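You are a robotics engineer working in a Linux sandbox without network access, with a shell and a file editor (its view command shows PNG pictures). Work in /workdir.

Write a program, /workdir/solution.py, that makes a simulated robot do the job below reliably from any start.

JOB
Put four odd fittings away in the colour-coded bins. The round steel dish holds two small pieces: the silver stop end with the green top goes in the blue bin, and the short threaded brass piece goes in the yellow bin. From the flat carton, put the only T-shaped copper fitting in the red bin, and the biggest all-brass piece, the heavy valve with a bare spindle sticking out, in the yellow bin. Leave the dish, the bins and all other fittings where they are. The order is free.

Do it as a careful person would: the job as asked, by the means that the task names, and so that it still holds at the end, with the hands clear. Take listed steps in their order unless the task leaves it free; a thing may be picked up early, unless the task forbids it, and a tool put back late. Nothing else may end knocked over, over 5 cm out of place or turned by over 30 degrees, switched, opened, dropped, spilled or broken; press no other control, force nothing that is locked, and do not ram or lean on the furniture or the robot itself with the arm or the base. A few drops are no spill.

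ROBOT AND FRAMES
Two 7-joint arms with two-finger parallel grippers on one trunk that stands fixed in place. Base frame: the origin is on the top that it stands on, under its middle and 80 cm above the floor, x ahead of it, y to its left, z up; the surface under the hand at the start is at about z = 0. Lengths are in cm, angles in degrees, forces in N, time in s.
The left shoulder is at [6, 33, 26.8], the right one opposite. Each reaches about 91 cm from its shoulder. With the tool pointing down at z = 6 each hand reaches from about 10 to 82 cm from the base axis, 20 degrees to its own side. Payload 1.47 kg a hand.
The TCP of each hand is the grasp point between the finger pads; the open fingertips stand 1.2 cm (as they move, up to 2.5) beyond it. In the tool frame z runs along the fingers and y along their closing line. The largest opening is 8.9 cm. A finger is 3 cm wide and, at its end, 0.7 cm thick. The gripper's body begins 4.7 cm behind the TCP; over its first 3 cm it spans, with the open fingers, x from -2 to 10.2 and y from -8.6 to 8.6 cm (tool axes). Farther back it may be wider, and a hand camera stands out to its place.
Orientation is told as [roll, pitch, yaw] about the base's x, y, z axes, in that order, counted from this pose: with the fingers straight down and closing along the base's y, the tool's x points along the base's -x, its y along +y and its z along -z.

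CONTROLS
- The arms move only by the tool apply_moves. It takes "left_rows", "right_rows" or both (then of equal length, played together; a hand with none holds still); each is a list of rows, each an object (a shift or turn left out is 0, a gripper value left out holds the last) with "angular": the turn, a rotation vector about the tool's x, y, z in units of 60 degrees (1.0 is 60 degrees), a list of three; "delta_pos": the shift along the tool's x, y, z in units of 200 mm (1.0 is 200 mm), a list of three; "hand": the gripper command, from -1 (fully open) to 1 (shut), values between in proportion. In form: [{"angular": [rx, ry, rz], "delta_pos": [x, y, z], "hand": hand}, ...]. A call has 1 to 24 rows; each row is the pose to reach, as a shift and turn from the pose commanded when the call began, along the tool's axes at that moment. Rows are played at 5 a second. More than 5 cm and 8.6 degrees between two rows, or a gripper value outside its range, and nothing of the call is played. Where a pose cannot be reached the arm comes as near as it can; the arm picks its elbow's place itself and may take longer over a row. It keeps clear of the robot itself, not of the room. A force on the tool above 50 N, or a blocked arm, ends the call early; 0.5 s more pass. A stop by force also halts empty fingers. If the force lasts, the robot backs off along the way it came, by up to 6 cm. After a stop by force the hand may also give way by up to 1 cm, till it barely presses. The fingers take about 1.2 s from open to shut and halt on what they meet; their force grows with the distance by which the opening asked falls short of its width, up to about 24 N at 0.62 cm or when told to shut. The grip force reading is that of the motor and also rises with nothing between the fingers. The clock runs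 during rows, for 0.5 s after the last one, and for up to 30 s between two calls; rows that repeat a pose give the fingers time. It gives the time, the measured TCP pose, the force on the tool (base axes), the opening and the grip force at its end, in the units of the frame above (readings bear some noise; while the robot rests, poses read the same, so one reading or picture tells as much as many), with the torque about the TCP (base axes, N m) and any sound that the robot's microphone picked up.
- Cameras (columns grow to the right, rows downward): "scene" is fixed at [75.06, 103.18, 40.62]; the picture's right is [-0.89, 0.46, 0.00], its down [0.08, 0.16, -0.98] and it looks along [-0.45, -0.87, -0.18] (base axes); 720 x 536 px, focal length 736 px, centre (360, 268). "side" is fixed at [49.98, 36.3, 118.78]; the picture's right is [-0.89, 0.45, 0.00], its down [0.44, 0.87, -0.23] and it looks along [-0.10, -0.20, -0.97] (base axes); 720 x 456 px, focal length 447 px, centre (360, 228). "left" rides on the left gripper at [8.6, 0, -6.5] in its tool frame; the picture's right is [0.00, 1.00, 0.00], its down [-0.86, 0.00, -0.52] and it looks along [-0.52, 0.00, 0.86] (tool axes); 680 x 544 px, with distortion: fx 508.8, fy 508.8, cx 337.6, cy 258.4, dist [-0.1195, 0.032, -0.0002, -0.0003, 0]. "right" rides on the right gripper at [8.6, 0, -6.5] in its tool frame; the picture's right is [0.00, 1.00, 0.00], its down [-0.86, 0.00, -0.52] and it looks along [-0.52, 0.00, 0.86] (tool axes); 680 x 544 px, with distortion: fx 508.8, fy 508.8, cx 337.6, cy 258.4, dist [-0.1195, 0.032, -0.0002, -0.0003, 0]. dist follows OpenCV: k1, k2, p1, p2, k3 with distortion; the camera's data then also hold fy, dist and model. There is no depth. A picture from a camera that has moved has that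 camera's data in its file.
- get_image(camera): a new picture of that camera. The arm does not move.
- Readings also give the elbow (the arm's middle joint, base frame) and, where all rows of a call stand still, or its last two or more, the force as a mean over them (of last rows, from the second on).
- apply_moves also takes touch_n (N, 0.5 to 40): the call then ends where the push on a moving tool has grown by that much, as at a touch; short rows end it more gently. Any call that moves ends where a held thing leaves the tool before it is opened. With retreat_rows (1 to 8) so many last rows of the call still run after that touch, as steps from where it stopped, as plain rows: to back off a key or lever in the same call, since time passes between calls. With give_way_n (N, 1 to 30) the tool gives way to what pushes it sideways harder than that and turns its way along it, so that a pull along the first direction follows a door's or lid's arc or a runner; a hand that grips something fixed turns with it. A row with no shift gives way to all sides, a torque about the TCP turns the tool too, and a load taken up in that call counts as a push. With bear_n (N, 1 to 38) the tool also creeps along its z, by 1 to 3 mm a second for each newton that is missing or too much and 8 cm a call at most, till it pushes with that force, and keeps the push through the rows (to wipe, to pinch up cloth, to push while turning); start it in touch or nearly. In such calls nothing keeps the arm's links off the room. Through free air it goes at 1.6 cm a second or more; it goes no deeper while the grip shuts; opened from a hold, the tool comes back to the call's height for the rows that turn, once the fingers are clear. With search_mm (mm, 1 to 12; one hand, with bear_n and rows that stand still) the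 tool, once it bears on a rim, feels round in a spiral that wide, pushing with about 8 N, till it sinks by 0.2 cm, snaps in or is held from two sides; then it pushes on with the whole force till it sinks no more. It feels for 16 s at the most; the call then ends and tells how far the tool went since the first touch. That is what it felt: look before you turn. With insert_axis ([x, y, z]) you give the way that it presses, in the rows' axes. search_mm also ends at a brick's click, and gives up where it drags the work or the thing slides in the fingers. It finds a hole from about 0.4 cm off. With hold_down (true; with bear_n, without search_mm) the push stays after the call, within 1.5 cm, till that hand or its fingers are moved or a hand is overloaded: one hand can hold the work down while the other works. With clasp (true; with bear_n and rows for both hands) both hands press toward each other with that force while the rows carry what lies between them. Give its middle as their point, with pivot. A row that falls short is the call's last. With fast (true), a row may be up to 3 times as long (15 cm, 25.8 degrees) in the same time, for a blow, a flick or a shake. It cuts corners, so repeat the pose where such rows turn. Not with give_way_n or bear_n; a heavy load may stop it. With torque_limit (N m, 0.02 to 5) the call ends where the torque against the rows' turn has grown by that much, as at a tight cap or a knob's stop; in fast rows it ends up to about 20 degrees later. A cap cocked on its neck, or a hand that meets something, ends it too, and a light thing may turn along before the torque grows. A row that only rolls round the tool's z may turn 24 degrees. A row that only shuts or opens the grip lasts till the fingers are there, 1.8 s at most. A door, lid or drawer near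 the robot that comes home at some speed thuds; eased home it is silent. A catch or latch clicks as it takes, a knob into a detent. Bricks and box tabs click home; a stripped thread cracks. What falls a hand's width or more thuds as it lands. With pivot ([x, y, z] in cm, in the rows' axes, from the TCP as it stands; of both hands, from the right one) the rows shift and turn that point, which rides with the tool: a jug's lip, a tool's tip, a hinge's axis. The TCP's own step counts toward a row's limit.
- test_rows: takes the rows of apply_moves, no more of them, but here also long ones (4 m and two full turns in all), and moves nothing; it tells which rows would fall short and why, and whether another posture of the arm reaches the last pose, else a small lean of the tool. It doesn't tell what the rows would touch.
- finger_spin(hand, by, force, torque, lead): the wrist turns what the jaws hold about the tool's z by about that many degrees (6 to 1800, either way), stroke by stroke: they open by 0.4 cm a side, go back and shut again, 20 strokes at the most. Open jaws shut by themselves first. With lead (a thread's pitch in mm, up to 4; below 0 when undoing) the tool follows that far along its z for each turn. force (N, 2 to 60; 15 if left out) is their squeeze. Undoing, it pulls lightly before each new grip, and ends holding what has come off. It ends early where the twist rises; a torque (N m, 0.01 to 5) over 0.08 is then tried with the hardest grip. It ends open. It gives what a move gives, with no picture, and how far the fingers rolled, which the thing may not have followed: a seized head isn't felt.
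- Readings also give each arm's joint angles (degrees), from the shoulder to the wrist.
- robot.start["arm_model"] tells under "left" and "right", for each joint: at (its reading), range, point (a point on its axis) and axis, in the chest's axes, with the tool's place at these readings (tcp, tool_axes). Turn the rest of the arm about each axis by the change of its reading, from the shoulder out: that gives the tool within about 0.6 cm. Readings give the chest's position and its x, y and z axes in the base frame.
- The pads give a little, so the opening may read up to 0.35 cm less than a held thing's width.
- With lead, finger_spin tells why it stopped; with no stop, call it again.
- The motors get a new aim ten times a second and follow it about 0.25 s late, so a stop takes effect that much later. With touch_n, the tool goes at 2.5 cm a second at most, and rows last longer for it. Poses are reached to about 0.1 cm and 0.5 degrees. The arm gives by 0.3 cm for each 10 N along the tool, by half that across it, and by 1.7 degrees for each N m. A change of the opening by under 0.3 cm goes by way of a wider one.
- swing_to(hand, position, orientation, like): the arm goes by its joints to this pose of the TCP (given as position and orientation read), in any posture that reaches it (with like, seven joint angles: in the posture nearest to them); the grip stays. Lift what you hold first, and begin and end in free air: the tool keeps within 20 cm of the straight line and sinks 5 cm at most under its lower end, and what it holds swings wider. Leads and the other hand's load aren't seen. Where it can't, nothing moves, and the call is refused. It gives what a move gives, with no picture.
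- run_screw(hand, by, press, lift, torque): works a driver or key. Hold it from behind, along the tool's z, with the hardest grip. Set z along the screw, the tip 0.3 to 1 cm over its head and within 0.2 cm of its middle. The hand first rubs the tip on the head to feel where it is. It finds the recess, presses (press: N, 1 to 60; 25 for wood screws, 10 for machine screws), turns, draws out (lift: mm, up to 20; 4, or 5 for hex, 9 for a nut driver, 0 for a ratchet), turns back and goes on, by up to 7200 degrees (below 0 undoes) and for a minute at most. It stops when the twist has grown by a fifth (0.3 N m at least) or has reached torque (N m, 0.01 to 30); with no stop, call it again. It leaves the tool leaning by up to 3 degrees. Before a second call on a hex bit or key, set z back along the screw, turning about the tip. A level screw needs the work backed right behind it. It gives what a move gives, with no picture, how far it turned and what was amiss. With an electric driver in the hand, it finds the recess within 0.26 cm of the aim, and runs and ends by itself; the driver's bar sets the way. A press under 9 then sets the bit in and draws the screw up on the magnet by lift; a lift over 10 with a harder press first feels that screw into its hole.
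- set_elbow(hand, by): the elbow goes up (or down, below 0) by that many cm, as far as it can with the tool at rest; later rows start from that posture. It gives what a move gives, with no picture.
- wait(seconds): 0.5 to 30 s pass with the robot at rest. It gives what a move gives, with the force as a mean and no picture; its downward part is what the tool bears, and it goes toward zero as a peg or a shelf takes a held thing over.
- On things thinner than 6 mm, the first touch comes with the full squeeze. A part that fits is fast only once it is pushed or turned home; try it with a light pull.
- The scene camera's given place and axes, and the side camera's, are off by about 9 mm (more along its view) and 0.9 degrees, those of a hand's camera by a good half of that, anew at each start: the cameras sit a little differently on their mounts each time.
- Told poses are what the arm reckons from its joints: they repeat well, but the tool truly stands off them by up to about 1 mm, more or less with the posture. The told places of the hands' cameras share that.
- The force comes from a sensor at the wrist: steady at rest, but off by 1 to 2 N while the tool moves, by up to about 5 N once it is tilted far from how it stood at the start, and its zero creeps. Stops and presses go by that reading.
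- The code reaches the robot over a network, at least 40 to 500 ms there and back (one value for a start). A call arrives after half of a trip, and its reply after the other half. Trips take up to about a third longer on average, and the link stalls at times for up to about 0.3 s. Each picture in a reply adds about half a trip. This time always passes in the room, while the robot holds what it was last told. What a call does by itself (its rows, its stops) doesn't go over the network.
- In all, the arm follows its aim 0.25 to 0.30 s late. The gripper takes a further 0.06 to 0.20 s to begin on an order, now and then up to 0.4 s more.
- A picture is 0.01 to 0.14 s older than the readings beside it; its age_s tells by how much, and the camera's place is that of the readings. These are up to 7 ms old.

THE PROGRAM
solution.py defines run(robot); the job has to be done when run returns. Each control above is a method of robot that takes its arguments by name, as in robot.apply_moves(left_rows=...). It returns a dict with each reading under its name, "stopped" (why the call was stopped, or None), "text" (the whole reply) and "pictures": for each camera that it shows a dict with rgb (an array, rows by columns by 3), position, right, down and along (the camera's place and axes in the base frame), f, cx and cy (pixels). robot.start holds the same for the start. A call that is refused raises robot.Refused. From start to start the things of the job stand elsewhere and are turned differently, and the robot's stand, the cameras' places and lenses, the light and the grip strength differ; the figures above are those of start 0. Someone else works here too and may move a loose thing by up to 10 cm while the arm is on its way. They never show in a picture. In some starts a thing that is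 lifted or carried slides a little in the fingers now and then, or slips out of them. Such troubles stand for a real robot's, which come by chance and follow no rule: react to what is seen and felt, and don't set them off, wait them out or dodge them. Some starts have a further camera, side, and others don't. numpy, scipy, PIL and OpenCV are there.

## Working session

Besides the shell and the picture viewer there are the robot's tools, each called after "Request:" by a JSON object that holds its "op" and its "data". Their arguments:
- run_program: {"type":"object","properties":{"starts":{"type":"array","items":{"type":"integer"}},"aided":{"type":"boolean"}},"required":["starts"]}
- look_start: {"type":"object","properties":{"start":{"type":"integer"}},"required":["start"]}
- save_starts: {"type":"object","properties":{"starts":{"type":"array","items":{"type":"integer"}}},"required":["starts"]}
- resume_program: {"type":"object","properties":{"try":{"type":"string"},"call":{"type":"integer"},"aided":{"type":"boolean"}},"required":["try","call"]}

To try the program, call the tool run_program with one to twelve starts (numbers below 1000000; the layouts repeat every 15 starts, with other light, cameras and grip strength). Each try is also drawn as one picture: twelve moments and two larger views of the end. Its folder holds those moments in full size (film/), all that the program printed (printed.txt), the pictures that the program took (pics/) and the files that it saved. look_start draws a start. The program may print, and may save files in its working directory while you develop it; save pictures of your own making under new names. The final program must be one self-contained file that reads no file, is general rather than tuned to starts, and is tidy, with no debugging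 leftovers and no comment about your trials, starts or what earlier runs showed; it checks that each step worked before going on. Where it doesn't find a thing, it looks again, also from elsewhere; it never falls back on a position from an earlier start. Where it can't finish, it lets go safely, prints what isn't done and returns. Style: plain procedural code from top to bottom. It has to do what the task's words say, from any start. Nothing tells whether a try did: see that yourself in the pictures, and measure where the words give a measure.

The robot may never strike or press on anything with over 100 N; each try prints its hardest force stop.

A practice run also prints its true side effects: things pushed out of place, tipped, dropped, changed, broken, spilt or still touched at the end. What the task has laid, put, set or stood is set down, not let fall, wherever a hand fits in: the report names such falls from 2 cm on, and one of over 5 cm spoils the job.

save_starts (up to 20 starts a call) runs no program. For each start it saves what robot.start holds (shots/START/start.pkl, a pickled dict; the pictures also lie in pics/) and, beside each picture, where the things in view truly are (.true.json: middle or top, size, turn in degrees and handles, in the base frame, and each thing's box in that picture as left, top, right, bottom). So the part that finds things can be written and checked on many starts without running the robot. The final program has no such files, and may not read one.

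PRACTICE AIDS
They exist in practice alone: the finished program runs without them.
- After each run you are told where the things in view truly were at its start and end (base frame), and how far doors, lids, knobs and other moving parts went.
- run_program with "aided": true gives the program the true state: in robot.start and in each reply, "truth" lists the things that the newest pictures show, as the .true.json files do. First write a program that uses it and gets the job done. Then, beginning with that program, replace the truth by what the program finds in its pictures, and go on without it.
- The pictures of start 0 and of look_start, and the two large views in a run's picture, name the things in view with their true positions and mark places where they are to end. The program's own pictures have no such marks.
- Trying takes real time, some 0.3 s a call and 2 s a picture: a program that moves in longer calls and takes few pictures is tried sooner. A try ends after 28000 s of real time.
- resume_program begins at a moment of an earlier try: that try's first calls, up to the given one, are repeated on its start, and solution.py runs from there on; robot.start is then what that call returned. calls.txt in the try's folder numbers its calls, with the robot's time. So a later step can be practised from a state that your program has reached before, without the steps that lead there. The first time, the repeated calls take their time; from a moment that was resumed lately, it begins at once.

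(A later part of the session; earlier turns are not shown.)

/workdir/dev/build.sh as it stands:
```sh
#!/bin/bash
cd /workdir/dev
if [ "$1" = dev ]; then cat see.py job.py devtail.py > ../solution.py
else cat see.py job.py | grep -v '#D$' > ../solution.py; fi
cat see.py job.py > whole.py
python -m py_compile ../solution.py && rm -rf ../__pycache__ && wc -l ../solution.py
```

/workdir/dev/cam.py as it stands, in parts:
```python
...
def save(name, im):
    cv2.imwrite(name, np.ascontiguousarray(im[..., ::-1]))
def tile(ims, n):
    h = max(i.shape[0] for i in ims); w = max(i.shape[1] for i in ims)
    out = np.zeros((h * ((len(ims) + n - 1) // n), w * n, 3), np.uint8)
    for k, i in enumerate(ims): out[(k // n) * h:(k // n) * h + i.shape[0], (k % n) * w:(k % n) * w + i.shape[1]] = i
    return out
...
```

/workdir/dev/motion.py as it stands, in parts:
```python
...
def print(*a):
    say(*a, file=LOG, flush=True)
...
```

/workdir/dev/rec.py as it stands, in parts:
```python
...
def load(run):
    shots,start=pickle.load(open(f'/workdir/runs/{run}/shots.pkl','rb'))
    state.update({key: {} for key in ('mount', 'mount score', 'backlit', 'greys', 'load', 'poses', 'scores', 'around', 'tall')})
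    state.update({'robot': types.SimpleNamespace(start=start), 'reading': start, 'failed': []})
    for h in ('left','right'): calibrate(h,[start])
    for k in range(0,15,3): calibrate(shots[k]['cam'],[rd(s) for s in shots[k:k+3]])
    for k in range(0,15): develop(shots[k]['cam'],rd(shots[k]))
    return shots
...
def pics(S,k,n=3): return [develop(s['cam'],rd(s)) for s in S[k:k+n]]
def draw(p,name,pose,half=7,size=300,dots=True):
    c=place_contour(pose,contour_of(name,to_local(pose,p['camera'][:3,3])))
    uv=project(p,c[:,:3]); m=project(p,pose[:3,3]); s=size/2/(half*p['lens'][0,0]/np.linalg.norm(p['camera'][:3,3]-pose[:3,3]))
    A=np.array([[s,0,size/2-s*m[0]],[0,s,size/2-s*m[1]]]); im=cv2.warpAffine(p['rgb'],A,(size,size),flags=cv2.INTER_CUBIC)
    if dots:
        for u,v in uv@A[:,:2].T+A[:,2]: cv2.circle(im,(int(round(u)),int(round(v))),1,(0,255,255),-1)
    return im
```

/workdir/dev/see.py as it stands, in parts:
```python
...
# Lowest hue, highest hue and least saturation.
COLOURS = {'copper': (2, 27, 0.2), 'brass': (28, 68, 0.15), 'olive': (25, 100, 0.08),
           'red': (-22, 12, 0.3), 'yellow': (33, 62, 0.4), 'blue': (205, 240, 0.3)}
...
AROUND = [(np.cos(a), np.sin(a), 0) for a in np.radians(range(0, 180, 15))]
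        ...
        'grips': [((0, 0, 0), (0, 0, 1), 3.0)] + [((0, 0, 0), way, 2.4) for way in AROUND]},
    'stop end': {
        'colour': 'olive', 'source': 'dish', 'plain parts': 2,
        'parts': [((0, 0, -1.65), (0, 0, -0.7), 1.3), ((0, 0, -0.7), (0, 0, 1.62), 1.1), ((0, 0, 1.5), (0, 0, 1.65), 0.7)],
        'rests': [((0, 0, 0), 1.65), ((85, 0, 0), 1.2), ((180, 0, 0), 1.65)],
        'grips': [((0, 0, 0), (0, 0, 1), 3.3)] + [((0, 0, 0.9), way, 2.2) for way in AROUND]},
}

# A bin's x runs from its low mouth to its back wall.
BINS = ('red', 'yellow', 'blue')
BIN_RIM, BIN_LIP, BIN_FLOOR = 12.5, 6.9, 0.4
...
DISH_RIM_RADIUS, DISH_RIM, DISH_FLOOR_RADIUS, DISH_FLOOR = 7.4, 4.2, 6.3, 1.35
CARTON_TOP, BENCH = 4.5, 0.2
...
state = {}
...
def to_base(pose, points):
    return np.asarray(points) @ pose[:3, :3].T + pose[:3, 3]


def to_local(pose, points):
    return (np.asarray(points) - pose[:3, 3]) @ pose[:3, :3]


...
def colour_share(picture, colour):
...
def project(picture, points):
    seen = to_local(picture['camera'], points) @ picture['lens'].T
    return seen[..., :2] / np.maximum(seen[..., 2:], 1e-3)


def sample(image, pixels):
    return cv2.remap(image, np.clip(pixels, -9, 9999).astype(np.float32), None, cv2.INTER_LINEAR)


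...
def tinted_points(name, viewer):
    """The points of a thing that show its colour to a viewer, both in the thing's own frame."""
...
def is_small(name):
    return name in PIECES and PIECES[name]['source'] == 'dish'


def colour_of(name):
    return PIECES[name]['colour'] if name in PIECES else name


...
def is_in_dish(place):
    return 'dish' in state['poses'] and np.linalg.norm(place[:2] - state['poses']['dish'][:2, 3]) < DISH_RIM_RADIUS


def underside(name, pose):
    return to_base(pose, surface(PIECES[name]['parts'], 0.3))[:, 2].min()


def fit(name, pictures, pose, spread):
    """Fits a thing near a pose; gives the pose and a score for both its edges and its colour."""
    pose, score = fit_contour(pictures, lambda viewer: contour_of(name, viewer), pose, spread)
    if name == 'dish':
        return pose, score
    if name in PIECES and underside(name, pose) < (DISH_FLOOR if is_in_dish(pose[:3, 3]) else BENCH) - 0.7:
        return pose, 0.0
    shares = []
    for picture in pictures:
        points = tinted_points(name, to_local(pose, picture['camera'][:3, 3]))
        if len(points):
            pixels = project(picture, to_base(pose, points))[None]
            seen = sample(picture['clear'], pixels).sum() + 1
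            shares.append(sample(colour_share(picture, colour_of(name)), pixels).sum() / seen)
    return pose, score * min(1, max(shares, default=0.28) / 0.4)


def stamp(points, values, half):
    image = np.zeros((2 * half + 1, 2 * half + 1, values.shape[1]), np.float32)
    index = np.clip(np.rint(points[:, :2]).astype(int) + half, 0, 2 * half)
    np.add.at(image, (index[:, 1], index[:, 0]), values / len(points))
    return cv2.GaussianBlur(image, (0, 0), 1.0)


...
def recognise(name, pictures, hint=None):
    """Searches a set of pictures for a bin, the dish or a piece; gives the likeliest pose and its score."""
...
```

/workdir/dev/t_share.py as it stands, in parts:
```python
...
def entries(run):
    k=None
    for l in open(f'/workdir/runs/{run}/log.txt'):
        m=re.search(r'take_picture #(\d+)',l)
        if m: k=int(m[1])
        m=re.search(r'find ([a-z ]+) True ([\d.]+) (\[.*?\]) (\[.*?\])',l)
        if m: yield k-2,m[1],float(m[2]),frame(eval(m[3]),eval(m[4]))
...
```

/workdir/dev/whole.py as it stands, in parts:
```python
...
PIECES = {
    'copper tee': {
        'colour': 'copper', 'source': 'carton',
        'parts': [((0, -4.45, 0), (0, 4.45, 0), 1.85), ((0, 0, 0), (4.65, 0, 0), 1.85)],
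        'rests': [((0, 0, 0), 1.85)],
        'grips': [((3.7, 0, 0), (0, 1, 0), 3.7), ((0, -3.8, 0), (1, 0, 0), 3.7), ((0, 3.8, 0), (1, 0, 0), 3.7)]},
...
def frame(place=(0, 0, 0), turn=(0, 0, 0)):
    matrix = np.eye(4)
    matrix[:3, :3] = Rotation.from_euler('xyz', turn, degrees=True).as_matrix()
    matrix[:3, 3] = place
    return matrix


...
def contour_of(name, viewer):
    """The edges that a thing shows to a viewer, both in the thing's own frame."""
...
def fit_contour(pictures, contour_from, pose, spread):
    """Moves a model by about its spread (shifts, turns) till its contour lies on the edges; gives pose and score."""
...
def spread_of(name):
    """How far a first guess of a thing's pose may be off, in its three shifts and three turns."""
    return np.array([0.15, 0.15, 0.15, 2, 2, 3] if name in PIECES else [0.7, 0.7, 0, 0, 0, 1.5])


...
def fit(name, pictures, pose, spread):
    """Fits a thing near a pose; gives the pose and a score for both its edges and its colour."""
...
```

Request:
{"op": "run_program", "data": {"starts": [41,42,43,44], "aided": true}}

```text
start 41: the program ran to its end; ended at 964 s after 500 calls; force stops 0; side effects: none; picture: runs/015_start41/film.png
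truly, at the start (base frame, cm): press stop end middle [9.5, 16.8, 3.1], turned -90.0 degrees; parts bin middle [43.6, 54.6, 6.3], turned -103.0 degrees; brass nipple middle [9.5, 11.5, 2.5], turned -90.0 degrees; parts bin middle [35.0, 34.5, 6.3], turned -90.0 degrees; copper tee middle [59.6, -14.6, 6.3], turned 84.0 degrees; parts bin middle [35.0, 18.0, 6.3], turned -90.0 degrees; gate valve middle [51.1, -3.0, 6.5], turned 96.0 degrees; pump plunger middle [55.5, 40.0, 15.7], slid to -0.0 (shut 0.0, open 4.0); test clamp middle [56.0, 23.0, 22.5], slid to 0.01 (shut 0.0, open 4.3); large press adaptor middle [44.5, -4.8, 6.3], turned 4.0 degrees; green-collared reducing tee middle [37.2, -3.4, 5.7], turned 99.0 degrees; medium compression nut middle [44.7, -7.2, 6.3], turned 4.0 degrees; large compression nut middle [48.7, -4.9, 6.7], turned 96.0 degrees; union nut middle [53.7, -4.3, 7.2], turned to -2.5 degrees (shut 0.0, open 360.0); valve spindle middle [50.6, 1.2, 5.4], turned to 0.0 degrees (shut 0.0, open 1440.0); green-collared press tee middle [29.8, -9.0, 5.7], turned 94.0 degrees
truly, at the end (base frame, cm): press stop end middle [13.3, 15.5, 2.7], turned -107.0 degrees; parts bin middle [43.6, 54.6, 6.3], turned -103.0 degrees; brass nipple middle [30.8, 30.3, 1.5], turned -180.0 degrees; parts bin middle [35.0, 34.5, 6.3], turned -90.0 degrees; copper tee middle [55.2, -11.2, 7.3], turned 82.0 degrees; parts bin middle [35.0, 18.0, 6.3], turned -90.0 degrees; gate valve middle [32.8, 36.6, 2.4], turned -89.0 degrees; press tee middle [37.5, -31.2, 5.9], turned 106.0 degrees; narrow-branch press tee middle [38.5, -25.0, 5.7], turned 80.0 degrees; press tee middle [28.5, -30.9, 5.9], turned 89.0 degrees; long press adaptor middle [34.9, -40.3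, 5.7], turned 3.0 degrees; press adaptor middle [37.3, -40.4, 5.7], turned 6.0 degrees; pump plunger middle [55.5, 40.0, 15.7], slid to -0.0 (shut 0.0, open 4.0); press adaptor middle [32.5, -40.4, 5.7], turned -2.0 degrees; press adaptor middle [40.1, -40.7, 5.7], turned 7.0 degrees; small compression nut middle [35.0, -42.9, 5.9], turned 3.0 degrees
truly, parts that move: pump plunger slides from 0 (shut) to 40 (open) mm: -0 at the start, -0 to -0 on the way, -0 at the end; test clamp slides from 0 (shut) to 43 (open) mm: 0.1 at the start, 0.1 to 0.1 on the way, 0.1 at the end; union nut turns from 0 (shut) to 360 (open) degrees: -2.5 at the start, -16.8 to -2.5 on the way, -13.4 at the end; valve spindle turns from 0 (shut) to 1440 (open) degrees: 0 at the start, 0 to 0 on the way, 0 at the end; gauge needle turns from 0 (shut) to 275 (open) degrees: -0 at the start, -0 to -0 on the way, -0 at the end; bleed tap turns from 0 (shut) to 90 (open) degrees: 0 at the start, 0 to 0 on the way, 0 at the end; side nut turns from 0 (shut) to 360 (open) degrees: -0 at the start, -0 to -0 on the way, 0 at the end; side nut turns from 0 (shut) to 360 (open) degrees: 0 at the start, 0 to 0 on the way, 0 at the end
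SLIP stop end [9.3, 16.4, 15.9, -0.3, 20.0, -105.3]
The stop end is out of the fingers; looking for it again.
Not done: the stop end is not in the blue bin.
SLIP threaded piece [21.7, 13.0, 18.6, 0.2, 19.7, -151.5]
The threaded piece is out of the fingers; looking for it again.
The fingers did not close on the threaded piece.
The threaded piece is in the yellow bin.
SLIP brass valve [51.2, -4.2, 12.0, -0.1, 13.2, -262.7]
The brass valve is out of the fingers; looking for it again.
The yellow bin does not show where it was; looking again.
The brass valve is in the yellow bin.
SLIP copper tee [54.1, -12.3, 23.3, -0.1, 20.3, -13.1]
The copper tee is out of the fingers; looking for it again.
Not done: the copper tee is not in the red bin.

start 42: the program ran to its end; ended at 1188 s after 472 calls; force stops 0; side effects: none; picture: runs/015_start42/film.png
truly, at the start (base frame, cm): press stop end middle [4.5, 16.8, 3.1], turned -90.0 degrees; parts bin middle [22.4, 51.4, 6.3], turned -89.0 degrees; brass nipple middle [4.5, 11.5, 2.5], turned -90.0 degrees; parts bin middle [30.0, 34.5, 6.3], turned -90.0 degrees; copper tee middle [54.6, -14.6, 6.3], turned 84.0 degrees; parts bin middle [30.0, 18.0, 6.3], turned -90.0 degrees; gate valve middle [46.1, -3.0, 6.5], turned 96.0 degrees; pump plunger middle [50.5, 40.0, 15.7], slid to -0.0 (shut 0.0, open 4.0); test clamp middle [51.0, 23.0, 22.5], slid to 0.01 (shut 0.0, open 4.3); gauge needle middle [55.7, 31.8, 11.4], turned to -0.0 degrees (shut 0.0, open 275.0); green-collared reducing tee middle [32.2, -3.4, 5.7], turned 99.0 degrees; bleed tap middle [50.0, 33.0, 5.0], turned to 0.0 degrees (shut 0.0, open 90.0); large press adaptor middle [39.5, -4.8, 6.3], turned 4.0 degrees; medium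 compression nut middle [39.7, -7.2, 6.3], turned 4.0 degrees; small green press elbow middle [29.3, 52.8, 1.6], turned -89.0 degrees; large compression nut middle [43.7, -4.9, 6.7], turned 96.0 degrees
truly, at the end (base frame, cm): press stop end middle [17.4, 47.9, 2.1], turned 61.0 degrees; parts bin middle [22.4, 51.4, 6.3], turned -89.0 degrees; brass nipple middle [26.9, 31.2, 1.5], turned 91.0 degrees; parts bin middle [30.0, 34.8, 6.3], turned -90.0 degrees; copper tee middle [24.0, 17.6, 2.2], turned -168.0 degrees; parts bin middle [30.0, 18.0, 6.3], turned -90.0 degrees; gate valve middle [30.0, 36.1, 2.4], turned 89.0 degrees; pump plunger middle [50.5, 40.0, 15.7], slid to -0.0 (shut 0.0, open 4.0); press tee middle [32.5, -31.2, 5.9], turned 106.0 degrees; press tee middle [42.6, -31.1, 5.9], turned 96.0 degrees; press elbow middle [44.0, -36.1, 6.3], turned -120.0 degrees; narrow-branch press tee middle [33.5, -25.0, 5.7], turned 80.0 degrees; press adaptor middle [35.1, -40.7, 5.7], turned 7.0 degrees; press adaptor middle [37.9, -40.6, 5.7], turned 6.0 degrees; press adaptor middle [40.3, -40.0, 5.7], turned 20.0 degrees; press adaptor middle [32.3, -40.4, 5.7], turned 6.0 degrees
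truly, parts that move: pump plunger slides from 0 (shut) to 40 (open) mm: -0 at the start, -0 to -0 on the way, -0 at the end; test clamp slides from 0 (shut) to 43 (open) mm: 0.1 at the start, 0.1 to 0.1 on the way, 0.1 at the end; gauge needle turns from 0 (shut) to 275 (open) degrees: -0 at the start, -0 to -0 on the way, -0 at the end; bleed tap turns from 0 (shut) to 90 (open) degrees: 0 at the start, 0 to 0 on the way, 0 at the end; union nut turns from 0 (shut) to 360 (open) degrees: -2.5 at the start, -25.9 to -2.5 on the way, -13 at the end; side nut turns from 0 (shut) to 360 (open) degrees: 0 at the start, 0 to 0 on the way, -0 at the end; valve spindle turns from 0 (shut) to 1440 (open) degrees: 0 at the start, 0 to 0.2 on the way, 0.2 at the end
SLIP stop end [5.0, 16.5, 9.6, -0.3, 20.0, -390.4]
The stop end is out of the fingers; looking for it again.
The stop end is in the blue bin.
SLIP threaded piece [4.0, 11.5, 18.4, -0.1, 19.7, -179.2]
The threaded piece is out of the fingers; looking for it again.
The fingers did not close on the threaded piece.
The fingers did not close on the threaded piece.
The threaded piece is in the yellow bin.
SLIP brass valve [43.9, 2.0, 26.7, 0.0, 13.9, -237.4]
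The brass valve is out of the fingers; looking for it again.
The yellow bin does not show where it was; looking again.
The brass valve met something above the floor of the yellow bin.
The brass valve is in the yellow bin.
SLIP copper tee [37.6, 3.4, 21.9, 0.2, 20.0, -199.9]
The copper tee is out of the fingers; looking for it again.
The copper tee is in the red bin.

start 43: the program ran to its end; ended at 1038 s after 535 calls; force stops 0; side effects: none; picture: runs/015_start43/film.png
truly, at the start (base frame, cm): press stop end middle [9.5, 16.8, 3.1], turned -90.0 degrees; parts bin middle [46.2, 57.5, 6.3], turned -91.0 degrees; brass nipple middle [9.5, 11.5, 2.5], turned -90.0 degrees; parts bin middle [35.0, 34.5, 6.3], turned -90.0 degrees; copper tee middle [59.6, -14.6, 6.3], turned 84.0 degrees; parts bin middle [35.0, 18.0, 6.3], turned -90.0 degrees; gate valve middle [51.1, -3.0, 6.5], turned 96.0 degrees; test clamp middle [56.0, 23.0, 22.5], slid to 0.01 (shut 0.0, open 4.3); pump plunger middle [55.5, 40.0, 15.7], slid to -0.0 (shut 0.0, open 4.0); green-collared reducing tee middle [37.2, -3.4, 5.7], turned 99.0 degrees; green-collared press tee middle [29.8, -9.0, 5.7], turned 94.0 degrees; large press adaptor middle [44.5, -4.8, 6.3], turned 4.0 degrees; medium compression nut middle [44.7, -7.2, 6.3], turned 4.0 degrees; large compression nut middle [48.7, -4.9, 6.7], turned 96.0 degrees; valve spindle middle [50.6, 1.2, 5.4], turned to 0.0 degrees (shut 0.0, open 1440.0); gauge needle middle [60.7, 31.8, 11.4], turned to -0.0 degrees (shut 0.0, open 275.0)
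truly, at the end (base frame, cm): press stop end middle [21.9, 18.9, 1.7], turned -64.0 degrees; parts bin middle [46.2, 57.5, 6.3], turned -91.0 degrees; brass nipple middle [27.8, 21.9, 1.5], turned -44.0 degrees; parts bin middle [35.0, 34.5, 6.3], turned -90.0 degrees; copper tee middle [34.7, 20.5, 2.2], turned 90.0 degrees; parts bin middle [34.8, 18.0, 6.3], turned -90.0 degrees; gate valve middle [32.1, 32.4, 2.4], turned 91.0 degrees; press tee middle [37.5, -31.2, 5.9], turned 106.0 degrees; narrow-branch press tee middle [38.5, -25.0, 5.7], turned 80.0 degrees; press tee middle [28.5, -30.9, 5.9], turned 89.0 degrees; long press adaptor middle [34.9, -40.3, 5.7], turned 3.0 degrees; press adaptor middle [37.3, -40.4, 5.7], turned 6.0 degrees; press adaptor middle [32.5, -40.4, 5.7], turned -2.0 degrees; pump plunger middle [55.5, 40.0, 15.7], slid to -0.0 (shut 0.0, open 4.0); press adaptor middle [40.1, -40.7, 5.7], turned 7.0 degrees; small compression nut middle [35.1, -42.8, 5.9], turned 3.0 degrees
truly, parts that move: test clamp slides from 0 (shut) to 43 (open) mm: 0.1 at the start, 0.1 to 0.1 on the way, 0.1 at the end; pump plunger slides from 0 (shut) to 40 (open) mm: -0 at the start, -0 to -0 on the way, -0 at the end; valve spindle turns from 0 (shut) to 1440 (open) degrees: 0 at the start, 0 to 0 on the way, 0 at the end; gauge needle turns from 0 (shut) to 275 (open) degrees: -0 at the start, -0 to -0 on the way, -0 at the end; union nut turns from 0 (shut) to 360 (open) degrees: -2.5 at the start, -4.3 to 32 on the way, 31.9 at the end; bleed tap turns from 0 (shut) to 90 (open) degrees: 0 at the start, 0 to 0 on the way, 0 at the end; side nut turns from 0 (shut) to 360 (open) degrees: -0 at the start, -0 to -0 on the way, 0 at the end; side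 nut turns from 0 (shut) to 360 (open) degrees: -0 at the start, -0 to -0 on the way, -0 at the end
SLIP stop end [17.8, 15.7, 19.4, -0.1, 20.3, -136.5]
The stop end is out of the fingers; looking for it again.
The stop end does not show where it was; looking again.
The fingers did not close on the stop end.
The fingers did not close on the stop end.
The stop end does not show where it was; looking again.
The stop end does not show where it was; looking again.
Not done: the stop end is not in the blue bin.
SLIP threaded piece [29.0, 22.2, 18.6, 0.3, 20.0, -130.8]
The threaded piece is out of the fingers; looking for it again.
The threaded piece does not show where it was; looking again.
The fingers did not close on the threaded piece.
The fingers did not close on the threaded piece.
The fingers did not close on the threaded piece.
The fingers did not close on the threaded piece.
Not done: the threaded piece is not in the yellow bin.
SLIP brass valve [51.1, -4.3, 21.3, -0.3, 20.0, -262.1]
The brass valve is out of the fingers; looking for it again.
The yellow bin does not show where it was; looking again.
The brass valve is in the yellow bin.
SLIP copper tee [55.3, -6.6, 22.0, -0.1, 20.0, -95.0]
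The copper tee is out of the fingers; looking for it again.
The copper tee is in the red bin.

start 44: the program ran to its end; ended at 1388 s after 652 calls; force stops 0; side effects: brass elbow was pushed out of place; picture: runs/015_start44/film.png
truly, at the start (base frame, cm): press stop end middle [9.5, 16.8, 3.1], turned -90.0 degrees; parts bin middle [41.7, 51.7, 6.3], turned 94.0 degrees; brass nipple middle [9.5, 11.5, 2.5], turned -90.0 degrees; parts bin middle [35.0, 34.5, 6.3], turned -90.0 degrees; copper tee middle [59.6, -14.6, 6.3], turned 84.0 degrees; parts bin middle [35.0, 18.0, 6.3], turned -90.0 degrees; gate valve middle [51.1, -3.0, 6.5], turned 96.0 degrees; pump plunger middle [55.5, 40.0, 15.7], slid to -0.0 (shut 0.0, open 4.0); test clamp middle [56.0, 23.0, 22.5], slid to 0.01 (shut 0.0, open 4.3); large press adaptor middle [44.5, -4.8, 6.3], turned 4.0 degrees; green-collared reducing tee middle [37.2, -3.4, 5.7], turned 99.0 degrees; medium compression nut middle [44.7, -7.2, 6.3], turned 4.0 degrees; large compression nut middle [48.7, -4.9, 6.7], turned 96.0 degrees; union nut middle [53.7, -4.3, 7.2], turned to -2.5 degrees (shut 0.0, open 360.0); valve spindle middle [50.6, 1.2, 5.4], turned to 0.0 degrees (shut 0.0, open 1440.0); green-collared press tee middle [29.8, -9.0, 5.7], turned 94.0 degrees
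truly, at the end (base frame, cm): press stop end middle [26.0, 19.2, 1.7], turned -71.0 degrees; parts bin middle [41.7, 51.7, 6.3], turned 94.0 degrees; brass nipple middle [14.0, 35.1, 1.1], turned 35.0 degrees; parts bin middle [35.0, 34.5, 6.3], turned -90.0 degrees; copper tee middle [38.7, 19.7, 3.5], turned -14.0 degrees; parts bin middle [35.1, 18.1, 6.3], turned -89.0 degrees; gate valve middle [31.3, 32.8, 2.4], turned 90.0 degrees; press tee middle [37.5, -31.2, 5.9], turned 106.0 degrees; narrow-branch press tee middle [38.5, -25.0, 5.7], turned 80.0 degrees; press tee middle [28.5, -30.9, 5.9], turned 89.0 degrees; long press adaptor middle [34.9, -40.3, 5.7], turned 3.0 degrees; press adaptor middle [37.3, -40.4, 5.7], turned 6.0 degrees; press adaptor middle [32.5, -40.4, 5.7], turned -2.0 degrees; pump plunger middle [55.5, 40.0, 15.7], slid to -0.0 (shut 0.0, open 4.0); press adaptor middle [40.1, -40.7, 5.7], turned 7.0 degrees; small compression nut middle [35.0, -42.9, 5.9], turned 3.0 degrees
truly, parts that move: pump plunger slides from 0 (shut) to 40 (open) mm: -0 at the start, -0 to -0 on the way, -0 at the end; test clamp slides from 0 (shut) to 43 (open) mm: 0.1 at the start, 0.1 to 0.1 on the way, 0.1 at the end; union nut turns from 0 (shut) to 360 (open) degrees: -2.5 at the start, -14.3 to -2.5 on the way, -13 at the end; valve spindle turns from 0 (shut) to 1440 (open) degrees: 0 at the start, 0 to 0 on the way, 0 at the end; gauge needle turns from 0 (shut) to 275 (open) degrees: -0 at the start, -0 to -0 on the way, -0 at the end; bleed tap turns from 0 (shut) to 90 (open) degrees: 0 at the start, 0 to 0 on the way, 0 at the end; side nut turns from 0 (shut) to 360 (open) degrees: -0 at the start, -0 to 1.6 on the way, 1.6 at the end
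SLIP stop end [27.6, 20.6, 19.4, -0.3, 20.1, -111.6]
The stop end is out of the fingers; looking for it again.
Not done: the stop end is not in the blue bin.
SLIP threaded piece [18.7, 10.7, 18.9, 0.0, 20.0, -159.2]
The threaded piece is out of the fingers; looking for it again.
Not done: the threaded piece is not in the yellow bin.
SLIP brass valve [48.9, 0.3, 32.2, 0.2, 20.3, -262.9]
The brass valve is out of the fingers; looking for it again.
The brass valve is in the yellow bin.
SLIP copper tee [46.5, 7.8, 32.6, -0.1, 20.2, -92.4]
The copper tee is out of the fingers; looking for it again.
The fingers did not close on the copper tee.
The copper tee met something above the floor of the red bin.
The copper tee met something above the floor of the red bin.
The copper tee is in the red bin.
```

```bash
cd /workdir; cat > dev/sl.py <<'E'
import re,sys
run,name=sys.argv[1:3]; on=False; k=0; n=0
for l in open(f'/workdir/runs/{run}/log.txt'):
    if l.startswith('SLIP'): on = name in l
    m=re.search(r'take_picture #(\d+)',l)
    if m: k=int(m[1])
    if on and (re.search('recognise (?!dish)|still|lower|truth|False|SLIP|set_opening 0.0',l) or (prev.split()[-2:] and 'plans' in prev)) and "'touch_n': 3" not in l:
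        l=re.sub(r'^ *[\d.]+ cpu *\d+ ','',l.strip()); l=re.sub(r'\.0\b','',l); l=re.sub(r' gf=.*','',l).replace('recognise',f'#{k-2}').replace("{'step': 1, 'touch_n': 5}",'')
        print(l[:110]); n+=1
        if n>int(sys.argv[3]): break
    prev=l
E
python dev/sl.py 015_start41 stop 5; python dev/sl.py 015_start41 tee 4;  python dev/sl.py 015_start43 stop 22; python dev/sl.py 015_start43 thread 14; python dev/sl.py 015_start44 stop 4; python dev/sl.py 015_start44 thread 7
```

```text
SLIP stop end [9.3, 16.4, 15.9, -0.3, 20, -105.3]
set_opening 0 -> 0
truth press stop end ([13.4, 15.5, 2.7], -107, 96)
#20 stop end 0.27 [23.2, 5.55, 4.11] [109, 1, -83] rival 0.21
#23 stop end 0.22 [23.02, 5.78, 4.02] [86, -0, -90] rival 0.19
#26 stop end 0.21 [13.36, 15.53, 2.65] [88, -0, -102] rival 0.13
SLIP copper tee [54.1, -12.3, 23.3, -0.1, 20.3, -13.1]
set_opening 0 -> 0
truth copper tee ([55.2, -11.2, 7.3], 82, 108)
#123 copper tee 0.27 [54.71, -12.32, 7.12] [5, 17, 78] rival 0.22
#126 copper tee 0.23 [54.62, -12.61, 6.24] [1, -1, 80] rival 0.22
SLIP stop end [17.8, 15.7, 19.4, -0.1, 20.3, -136.5]
set_opening 0 -> 0
truth press stop end ([22, 18.9, 1.7], -64, 180)
#20 stop end 0.37 [22.09, 18.88, 1.34] [2, -2, -60] rival 0.12
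#23 stop end 0.26 [21.86, 18.79, 1.66] [-5, -1, -60] rival 0.14
#26 stop end 0.13 [9.98, 12.25, 2.28] [84, -0, 1] rival 0.13
#29 stop end 0.23 [37.1, 15.31, 1.87] [-176, -6, -60] rival 0.12
#32 stop end 0.25 [44.03, 21.31, 2.71] [-168, 2, -60] rival 0.20
#35 stop end 0.37 [35.98, 15.23, 1.91] [-167, 0, 121] rival 0.23
#38 stop end 0.25 [21.91, 18.83, 2.17] [-10, 16, 116] rival 0.21
#41 stop end 0.36 [21.99, 18.95, 1.26] [-2, -0, 120] rival 0.22
0.37 grasp [22.4, 19.2, 3.7, 0, 20, -329.8] open 3 put [41.1, 54, 4.5, 0, 20, -270.7]
is_still_there stop end False 0.00/0.36 [22.11, 19.03, 1.1] [-2, -1, 120]
#46 stop end 0.36 [21.99, 18.93, 1.2] [-2, 0, 120] rival 0.24
0.44 grasp [22.4, 19.3, 3.6, 0, 20, -315.3] open 4 put [41.1, 54, 4.5, 0, 20, -270.7]
move False {'touch_n': 5} left [22.4, 19.3, 9.3, -0.3, 20.1, -315.3] w=4.03
#50 stop end 0.35 [22, 18.95, 1.23] [-2, -0, 120] rival 0.22
0.30 grasp [21.8, 18.4, 3.6, 0, 20, -105] open 4 put [41.1, 54, 4.5, 0, 20, -270.7]
move False {'touch_n': 5} left [21.9, 18.5, 9.1, 0.2, 20.2, -104.8] w=3.99
#54 stop end 0.34 [21.98, 18.76, 1.29] [-6, 0, 0] rival 0.23
0.30 grasp [22.1, 18.3, 3.7, 0, 20, -74.9] open 4 put [41.1, 54, 4.6, 0, 20, -270.7]
is_still_there stop end False 0.00/0.34 [21.87, 18.7, 1.1] [-4, 1, -0]
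#59 stop end 0.28 [21.88, 18.78, 1.36] [-6, 0, -30] rival 0.19
SLIP threaded piece [29, 22.2, 18.6, 0.3, 20, -130.8]
set_opening 0 -> 0
truth brass nipple ([28, 22, 1.5], -45, 90)
#75 threaded piece 0.30 [36.67, 15.28, 3.12] [16, 6, -150] rival 0.12
#78 threaded piece 0.14 [27.95, 22.04, 1.13] [89, 0, -43] rival 0.10
#81 threaded piece 0.18 [22.55, 4.73, 1.98] [77, 0, 93] rival 0.16
#84 threaded piece 0.24 [36.29, 15.35, 3.53] [3, -14, -150] rival 0.13
#87 threaded piece 0.14 [28, 22.01, 1.25] [89, 0, -43] rival 0.11
#90 threaded piece 0.12 [26.14, 39.35, 1.16] [91, 0, 180] rival 0.10
move False  left [17.1, 22.2, 20, 0, 20.1, -150.2] w=8.89
move False  left [17.1, 22.2, 20, 0, 20.1, -150.2] w=8.89
#91 threaded piece 0.41 [21.95, 18.98, 2.52] [-6, -3, -62] rival 0.22
#94 threaded piece 0.43 [21.89, 18.98, 2.21] [-5, 4, -63] rival 0.00
0.54 grasp [21.5, 18.6, 3.8, 0, 20, -138.4] open 4.2 put [32, 38.2, 3.6, 0, 20, -89.8]
is_still_there threaded piece False 0.28/0.43 [21.89, 18.96, 2.24] [-9, 3, -63]
SLIP stop end [27.6, 20.6, 19.4, -0.3, 20.1, -111.6]
set_opening 0 -> 0
truth press stop end ([25.9, 19.2, 1.7], -73, 96)
#20 stop end 0.25 [37.12, 15.22, 2.08] [-166, 3, -120] rival 0.14
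#23 stop end 0.24 [44.06, 21.36, 2.31] [-168, 3, -59] rival 0.18
SLIP threaded piece [18.7, 10.7, 18.9, 0, 20, -159.2]
set_opening 0 -> 0
truth brass nipple ([14, 35.1, 1.1], 35, 90)
#94 threaded piece 0.28 [22.93, 5.77, 4.11] [90, 0, -87] rival 0.20
#97 threaded piece 0.27 [22.93, 5.87, 4.14] [81, 0, -86] rival 0.15
#100 threaded piece 0.19 [22.35, 4.9, 2.44] [77, -0, 92] rival 0.17
#103 threaded piece 0.21 [22.18, 5.08, 3.52] [78, -0, 8] rival 0.18
#106 threaded piece 0.24 [22.87, 5.85, 3.63] [82, 1, -86] rival 0.16
```

```bash
cd /workdir/dev; cat > t_v3.py <<'E'
from rec import *
cases=[('015_start41',20,'stop end',(13.36,15.53,2.65),(88,0,-102)),('015_start41',123,'copper tee',(54.71,-12.32,7.12),(5,17,78)),
('015_start43',41,'stop end',(22,18.9,1.7),(180,0,0)),('015_start43',78,'threaded piece',(27.95,22.04,1.4),(89,0,-43)),
('015_start44',20,'stop end',(25.9,19.2,1.7),(85,0,-71)),('015_start43',35,'stop end',(35.98,15.23,1.91),(-167,0,121))]
ims=[]
for run,k,name,pl,tu in cases:
    S=load(run); P=pics(S,k); pose=frame(pl,tu)
    p2,e=fit_contour(P,lambda v:contour_of(name,v),pose,spread_of(name)); _,sc=fit(name,P,pose,spread_of(name))
    print(run,k,name,'edges %.2f total %.2f'%(e,sc),np.round(p2[:3,3],2))
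    h=7 if 'tee' in name else 4
    ims+=[draw(P[0],name,p2,half=h,size=250,dots=False),draw(P[1],name,p2,half=h,size=250)]
save('v.png',tile(ims,4))
E
python t_v3.py
```

```text
015_start41 20 stop end edges 0.20 total 0.20 [13.32 15.6   2.75]
015_start41 123 copper tee edges 0.28 total 0.28 [ 54.87 -12.32   7.12]
015_start43 41 stop end edges 0.41 total 0.00 [22.01 18.92  0.89]
015_start43 78 threaded piece edges 0.27 total 0.13 [27.97 22.05  1.26]
015_start44 20 stop end edges 0.04 total 0.00 [25.8  19.33  1.81]
015_start43 35 stop end edges 0.51 total 0.36 [36.12 15.2   1.69]
```

View /workdir/dev/v.png

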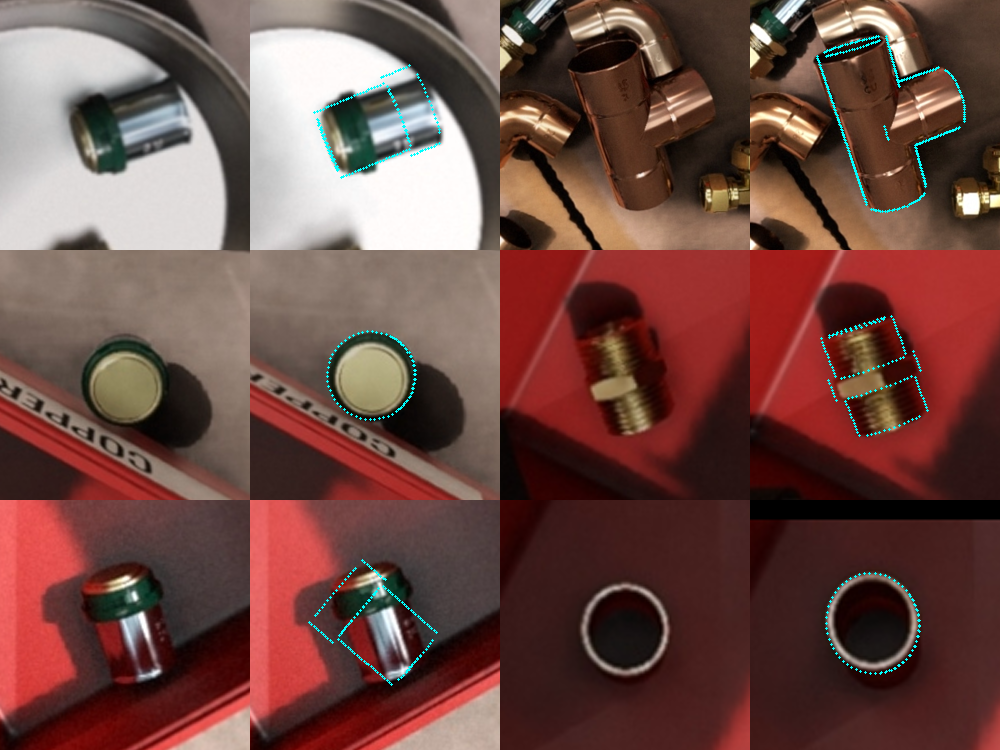

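```bash
cd /workdir/dev; cat > t_se.py <<'E'
from rec import *
cv2.setNumThreads(1)
cases=[('015_start41',20,(13.4,15.5,2.7),(96,0,73)),('015_start41',26,(13.4,15.5,2.7),(96,0,73)),('015_start43',41,(22,18.9,1.7),(180,0,0)),('015_start44',20,(25.9,19.2,1.7),(96,0,-73)),('015_start41',15,(9.5,16.8,3.05),(0,0,0)),('014_start404',None,(46.5,55.8,2.1),(0,0,0))]
C=[]
for run,k,pl,tu in cases:
    S=load(run)
    if k is None:
        from t_share import entries
        k=[e[0] for e in entries(run) if e[1]=='stop end'][-1]
    C.append([pics(S,k),frame(pl,tu)])
def setp(q):
    r0,z0,r1,z1,r2,z2,r3=q
    PIECES['stop end']['parts']=[((0,0,z1),(0,0,z2),r2),((0,0,-1.65),(0,0,z0),r0),((0,0,z0),(0,0,z1),r1),((0,0,1.5),(0,0,1.65),r3)]
def ev(P,pose,sp=1): return fit_contour(P,lambda v:contour_of('stop end',v),pose,sp*spread_of('stop end'))
q=np.array([1.05,-1.3,1.3,-0.6,1.08,1.62,0.7]); setp(q)
for c in C:
    if abs(c[1][2,2])<0.5:
        c[1]=max((ev(c[0],frame(c[1][:3,3],(96,0,y))) for y in range(0,360,20)),key=lambda f:f[1])[0]
def total(q):
    setp(q); return [ev(*c,0.7)[1] for c in C]
best=total(q); print(np.round(best,2))
for it in range(2):
    for i in range(7):
        for d in (-0.07,0.07):
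            t=q.copy(); t[i]+=d*(1 if it==0 else 0.5); s=total(t)
            if sum(s)>sum(best): q,best=t,s
    print(np.round(q,2),np.round(best,2))
setp(q); ims=[]
for c in C:
    p=ev(*c)[0]; ims.append(draw(c[0][0],'stop end',p,half=3,size=200)); print(np.round(p[:3,3],2),np.round(Rotation.from_matrix(p[:3,:3]).as_euler('xyz',degrees=True)))
save('v.png',tile(ims,6))
E
python t_se.py
```

```text
[0.34 0.34 0.56 0.3  0.46 0.31]
[ 1.05 -1.37  1.3  -0.53  1.08  1.69  0.7 ] [0.39 0.39 0.56 0.37 0.46 0.31]
[ 1.05 -1.37  1.3  -0.5   1.05  1.69  0.7 ] [0.39 0.4  0.56 0.36 0.49 0.31]
[13.4  15.53  2.69] [93.  0. 77.]
[13.42 15.53  2.74] [93. -1. 77.]
[21.94 18.86  1.68] [-180.   -1.   -0.]
[25.88 19.15  1.9 ] [  93.    0. -102.]
[ 9.51 16.84  3.15] [0. 0. 0.]
[46.4  55.88  1.76] [3. 1. 0.]
```

View /workdir/dev/v.png

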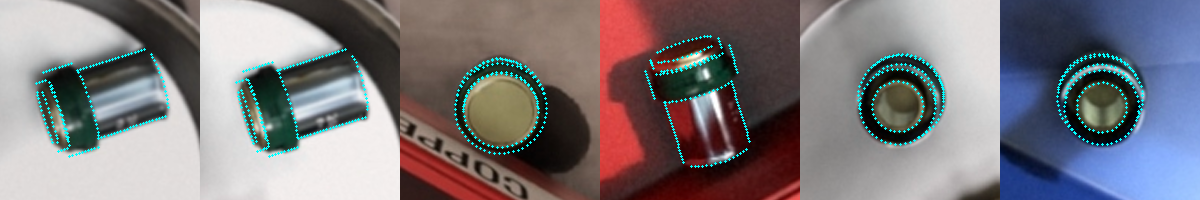

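```bash
cd /workdir/dev; python - <<'E'
s=open('see.py').read()
old=s[s.index("    'stop end': {"):s.index("# A bin's x")]
new="""    'stop end': {
        'colour': 'brass to green', 'source': 'dish', 'plain parts': 1,
        'parts': [((0, 0, -0.5), (0, 0, 1.65), 1.06), ((0, 0, -1.65), (0, 0, -1.37), 1.05),
                  ((0, 0, -1.37), (0, 0, -0.5), 1.3), ((0, 0, 1.55), (0, 0, 1.68), 0.7)],
        'rests': [((0, 0, 0), 1.65), ((95, 0, 0), 1.3), ((180, 0, 0), 1.65)],
        'grips': [((0, 0, 0), (0, 0, 1), 3.3)] + [((0, 0, 0.9), way, 2.4) for way in AROUND]},
}

"""
s=s.replace(old,new).replace("'olive': (25, 100, 0.08)","'brass to green': (28, 170, 0.1)")
old=s[s.index("def fit(name"):s.index("def stamp(")]
new='''def can_rest(name, pose):
    """A piece is neither sunk into the ground nor where another one is; only a large one may lie on top of things."""
    gap = underside(name, pose) - (DISH_FLOOR if is_in_dish(pose[:3, 3]) else BENCH)
    others = [state['poses'][thing][:3, 3] for thing in PIECES if thing != name and thing in state['poses']]
    return -0.7 < gap < (1 if is_small(name) else 9) and all(np.linalg.norm(pose[:3, 3] - o) > 1.8 for o in others)


def fit(name, pictures, pose, spread):
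    """Fits a thing near a pose; gives the pose and a score for both its edges and its colour."""
    pose, score = fit_contour(pictures, lambda viewer: contour_of(name, viewer), pose, spread)
    if name == 'dish':
        return pose, score
    if name in PIECES and not can_rest(name, pose):
        return pose, 0.0
    shares = []
    for picture in pictures:
        pixels = project(picture, to_base(pose, tinted_points(name, to_local(pose, picture['camera'][:3, 3]))))[None]
        seen = sample(picture['clear'], pixels).sum() + 1
        shares.append(sample(colour_share(picture, colour_of(name)), pixels).sum() / seen)
    return pose, score * min(1, max(shares) / 0.4)


'''
s=s.replace(old,new)
open('see.py','w').write(s)
E
./build.sh dev; cat > t_all.py <<'E'
from rec import *
import re
cv2.setNumThreads(1)
KEY={'stop end':'press stop end','threaded piece':'brass nipple','brass valve':'gate valve','copper tee':'copper tee'}
def views(run):
    k=None; hint=None
    for l in open(f'/workdir/runs/{run}/log.txt'):
        m=re.search(r'take_picture #(\d+)',l)
        if m: k=int(m[1])
        m=re.search(r'recognise (stop end|threaded piece|brass valve|copper tee) ([\d.]+)',l)
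        if m and k>14: yield k-2,m[1],float(m[2])
out=[]
for run in sys.argv[2:]:
    S=load(run); state['poses']['dish']=recognise('dish',pics(S,9))[0]
    for k,name,old in views(run):
        if name.split()[0][:2] not in sys.argv[1]: continue
        if not all('cam' in s for s in S[k:k+3]): continue
        P=pics(S,k); pose,sc=recognise(name,P)
        t=np.array(S[k+2]['truth'][KEY[name]][0]); tol=1 if is_small(name) else 2.6
        F=[(s,p) for p,s in state['fits']]
        true=max([s for s,p in F if np.linalg.norm(p[:3,3]-t)<tol],default=0)
        fs,fp=max([(s,p) for s,p in F if np.linalg.norm(p[:3,3]-t)>tol+0.7],default=(0,np.eye(4)),key=lambda f:f[0])
        uv=project(P[0],t); vis=0<uv[0]<680 and 0<uv[1]<544
        print(run[4:],k,name[:4],'old %.2f true %.2f'%(old,true),'vis' if vis else '---',np.round(t).astype(int).tolist(),'false %.2f'%fs,np.round(fp[:3,3],1).tolist(),int(np.degrees(np.arccos(fp[2,2].clip(-1,1)))),flush=True)
E
(timeout 560 python t_all.py st,th 015_start41 015_start44 013_start35 > a.txt 2>&1 &  timeout 560 python t_all.py st,th 015_start43 015_start42 > b.txt 2>&1; wait); cat a.txt b.txt | awk '{t=$7; for(i=1;i<=NF;i++) if($i=="false") f=$(i+1)} t>0.12 || f>0.19'
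```

```text
1086 ../solution.py
start41 15 stop old 0.44 true 0.48 vis [10, 17, 3] false 0.19 [9.6, 11.8, 2.5] 94
start41 20 stop old 0.27 true 0.39 vis [13, 16, 3] false 0.18 [9.6, 11.9, 2.7] 93
start41 23 stop old 0.22 true 0.28 vis [13, 16, 3] false 0.21 [9.8, 6.5, 1.3] 91
start41 26 stop old 0.21 true 0.40 vis [13, 16, 3] false 0.11 [15.0, 14.5, 2.7] 97
start41 29 stop old 0.27 true 0.31 vis [13, 16, 3] false 0.18 [13.9, 10.4, 2.7] 91
start41 38 stop old 0.23 true 0.24 vis [13, 16, 3] false 0.20 [14.8, 11.8, 2.7] 91
start41 41 stop old 0.15 true 0.39 vis [13, 16, 3] false 0.24 [15.2, 13.0, 2.8] 93
start41 56 stop old 0.20 true 0.40 vis [13, 16, 3] false 0.13 [14.9, 13.1, 3.0] 98
start41 74 thre old 0.40 true 0.39 vis [10, 12, 2] false 0.16 [12.9, 8.0, 2.1] 89
start41 79 thre old 0.38 true 0.37 vis [16, 7, 1] false 0.14 [4.4, 9.6, 2.5] 89
start41 82 thre old 0.37 true 0.36 vis [16, 7, 1] false 0.14 [22.8, 5.6, 1.3] 86
start41 87 thre old 0.37 true 0.36 vis [16, 7, 1] false 0.17 [5.4, 19.2, 2.6] 89
start41 92 thre old 0.35 true 0.32 vis [31, 30, 2] false 0.09 [22.9, 40.5, 1.8] 3
start44 15 stop old 0.48 true 0.49 vis [10, 17, 3] false 0.14 [9.9, 19.7, 2.8] 94
start44 20 stop old 0.25 true 0.34 vis [26, 19, 2] false 0.11 [13.2, 9.2, 2.9] 175
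start44 23 stop old 0.24 true 0.28 vis [26, 19, 2] false 0.05 [36.4, 15.4, 2.2] 177
start44 35 stop old 0.28 true 0.30 vis [26, 19, 2] false 0.14 [27.5, 18.8, 1.5] 92
start44 44 stop old 0.23 true 0.25 vis [26, 19, 2] false 0.22 [14.5, 11.1, 3.0] 94
start44 50 stop old 0.21 true 0.00 vis [26, 19, 2] false 0.23 [9.7, 8.5, 2.8] 87
start44 53 stop old 0.17 true 0.20 vis [26, 19, 2] false 0.23 [13.2, 18.5, 2.6] 90
start44 68 stop old 0.20 true 0.00 --- [26, 19, 2] false 0.27 [5.1, 7.7, 2.2] 108
start44 77 stop old 0.20 true 0.00 --- [26, 19, 2] false 0.25 [5.2, 7.8, 2.5] 109
start44 89 thre old 0.39 true 0.38 vis [10, 12, 2] false 0.18 [6.0, 8.1, 2.5] 90
start44 94 thre old 0.28 true 0.00 --- [14, 35, 1] false 0.20 [4.1, 9.7, 2.1] 96
start44 109 thre old 0.36 true 0.33 vis [14, 35, 1] false 0.18 [23.0, 3.6, 1.5] 90
start35 15 stop old 0.33 true 0.50 vis [10, 17, 3] false 0.10 [9.2, 11.8, 2.9] 0
start35 20 stop old 0.28 true 0.39 vis [10, 17, 3] false 0.22 [9.2, 12.0, 2.4] 98
start43 15 stop old 0.51 true 0.53 vis [10, 17, 3] false 0.20 [9.7, 11.8, 2.6] 93
start43 20 stop old 0.37 true 0.57 vis [22, 19, 2] false 0.21 [14.1, 10.6, 2.7] 89
start43 23 stop old 0.26 true 0.45 vis [22, 19, 2] false 0.15 [15.7, 9.5, 1.3] 94
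start43 26 stop old 0.13 true 0.00 --- [22, 19, 2] false 0.21 [9.4, 11.7, 2.0] 91
start43 38 stop old 0.25 true 0.36 vis [22, 19, 2] false 0.17 [15.2, 13.1, 2.7] 92
start43 41 stop old 0.36 true 0.55 vis [22, 19, 2] false 0.18 [15.4, 12.8, 2.9] 92
start43 46 stop old 0.36 true 0.55 vis [22, 19, 2] false 0.18 [15.4, 12.8, 2.7] 91
start43 50 stop old 0.35 true 0.56 vis [22, 19, 2] false 0.17 [15.4, 12.6, 2.9] 92
start43 54 stop old 0.34 true 0.50 vis [22, 19, 2] false 0.11 [22.2, 21.0, 1.7] 177
start43 59 stop old 0.28 true 0.44 vis [22, 19, 2] false 0.17 [10.2, 7.3, 2.6] 96
start43 64 stop old 0.31 true 0.43 vis [22, 19, 2] false 0.14 [9.8, 11.6, 2.5] 95
start43 70 thre old 0.42 true 0.41 vis [10, 12, 2] false 0.17 [17.2, 15.1, 1.3] 81
start43 78 thre old 0.14 true 0.13 vis [28, 22, 2] false 0.09 [22.9, 4.0, 1.5] 89
start43 87 thre old 0.14 true 0.13 vis [28, 22, 2] false 0.11 [36.3, 15.4, 2.3] 3
start43 94 thre old 0.43 true 0.21 vis [28, 22, 2] false 0.43 [21.8, 19.0, 2.1] 6
start43 99 thre old 0.44 true 0.21 vis [28, 22, 2] false 0.35 [21.8, 18.8, 1.6] 5
start43 103 thre old 0.45 true 0.20 vis [28, 22, 2] false 0.45 [21.8, 18.9, 1.9] 6
start43 107 thre old 0.38 true 0.21 vis [28, 22, 2] false 0.33 [21.8, 18.8, 1.7] 6
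start43 111 thre old 0.49 true 0.15 vis [28, 22, 2] false 0.46 [21.8, 18.8, 2.2] 2
start43 115 thre old 0.46 true 0.14 vis [28, 22, 2] false 0.43 [21.8, 18.8, 2.3] 2
start42 15 stop old 0.48 true 0.49 vis [4, 17, 3] false 0.10 [7.5, 9.4, 3.0] 98
start42 20 stop old 0.50 true 0.53 vis [4, 17, 3] false 0.24 [4.7, 11.9, 2.4] 94
start42 26 stop old 0.36 true 0.15 vis [17, 48, 2] false 0.10 [24.6, 53.3, 1.9] 90
start42 32 thre old 0.40 true 0.40 vis [4, 12, 2] false 0.17 [6.4, 7.2, 2.3] 89
start42 37 thre old 0.43 true 0.43 vis [5, 10, 2] false 0.18 [7.1, 6.6, 1.2] 98
start42 42 thre old 0.43 true 0.43 vis [5, 10, 2] false 0.17 [9.2, 18.9, 2.4] 90
start42 50 thre old 0.36 true 0.33 vis [27, 31, 2] false 0.17 [28.8, 31.1, 1.3] 89
```

```bash
cd /workdir/dev; cat > t_share.py <<'E'
from rec import *
import re,glob
cv2.setNumThreads(1)
def entries(run):
    k=None
    for l in open(f'/workdir/runs/{run}/log.txt'):
        m=re.search(r'take_picture #(\d+)',l)
        if m: k=int(m[1])
        m=re.search(r'find ([a-z ]+) True ([\d.]+) (\[.*?\]) (\[.*?\])',l)
        if m: yield k-2,m[1],float(m[2]),frame(eval(m[3]),eval(m[4]))
if __name__=='__main__':
  ims=[]
  for run in sys.argv[1:]:
    S=load(run); out=[]; state['poses']['dish']=recognise('dish',pics(S,9))[0]
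    for k,name,sc,pose in entries(run):
        if name!='stop end': continue
        P=pics(S,k); p,e=fit_contour(P,lambda v:contour_of(name,v),pose,spread_of(name)); p,t=fit(name,P,pose,spread_of(name))
        out.append(f'old {sc:.2f} edges {e:.2f} total {t:.2f}')
        if pose[1,3]>40: ims.append(draw(P[0],name,p,half=3,size=120,dots=False))
    print(run,' | '.join(out))
  save('v.png',tile(ims,12))
E
python t_share.py 015_start42 013_start35 013_start39 013_start40 014_start101 014_start202 014_start303 014_start404 014_start505 014_start606 014_start707 014_start808
```

```text
015_start42 old 0.48 edges 0.49 total 0.49 | old 0.50 edges 0.53 total 0.53 | old 0.36 edges 0.38 total 0.15
013_start35 old 0.33 edges 0.50 total 0.50 | old 0.28 edges 0.52 total 0.39
013_start39 old 0.52 edges 0.54 total 0.54 | old 0.33 edges 0.34 total 0.08
013_start40 old 0.46 edges 0.49 total 0.49 | old 0.29 edges 0.28 total 0.08
014_start101 old 0.48 edges 0.51 total 0.40 | old 0.33 edges 0.33 total 0.14
014_start202 old 0.44 edges 0.47 total 0.47 | old 0.31 edges 0.34 total 0.14
014_start303 old 0.50 edges 0.51 total 0.51 | old 0.41 edges 0.39 total 0.16
014_start404 old 0.45 edges 0.50 total 0.40 | old 0.31 edges 0.33 total 0.14
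014_start505 old 0.47 edges 0.50 total 0.25 | old 0.33 edges 0.33 total 0.14
014_start606 old 0.52 edges 0.54 total 0.54 | old 0.35 edges 0.35 total 0.16
014_start707 old 0.52 edges 0.54 total 0.41 | old 0.39 edges 0.39 total 0.15
014_start808 old 0.53 edges 0.53 total 0.53 | old 0.42 edges 0.42 total 0.17
```

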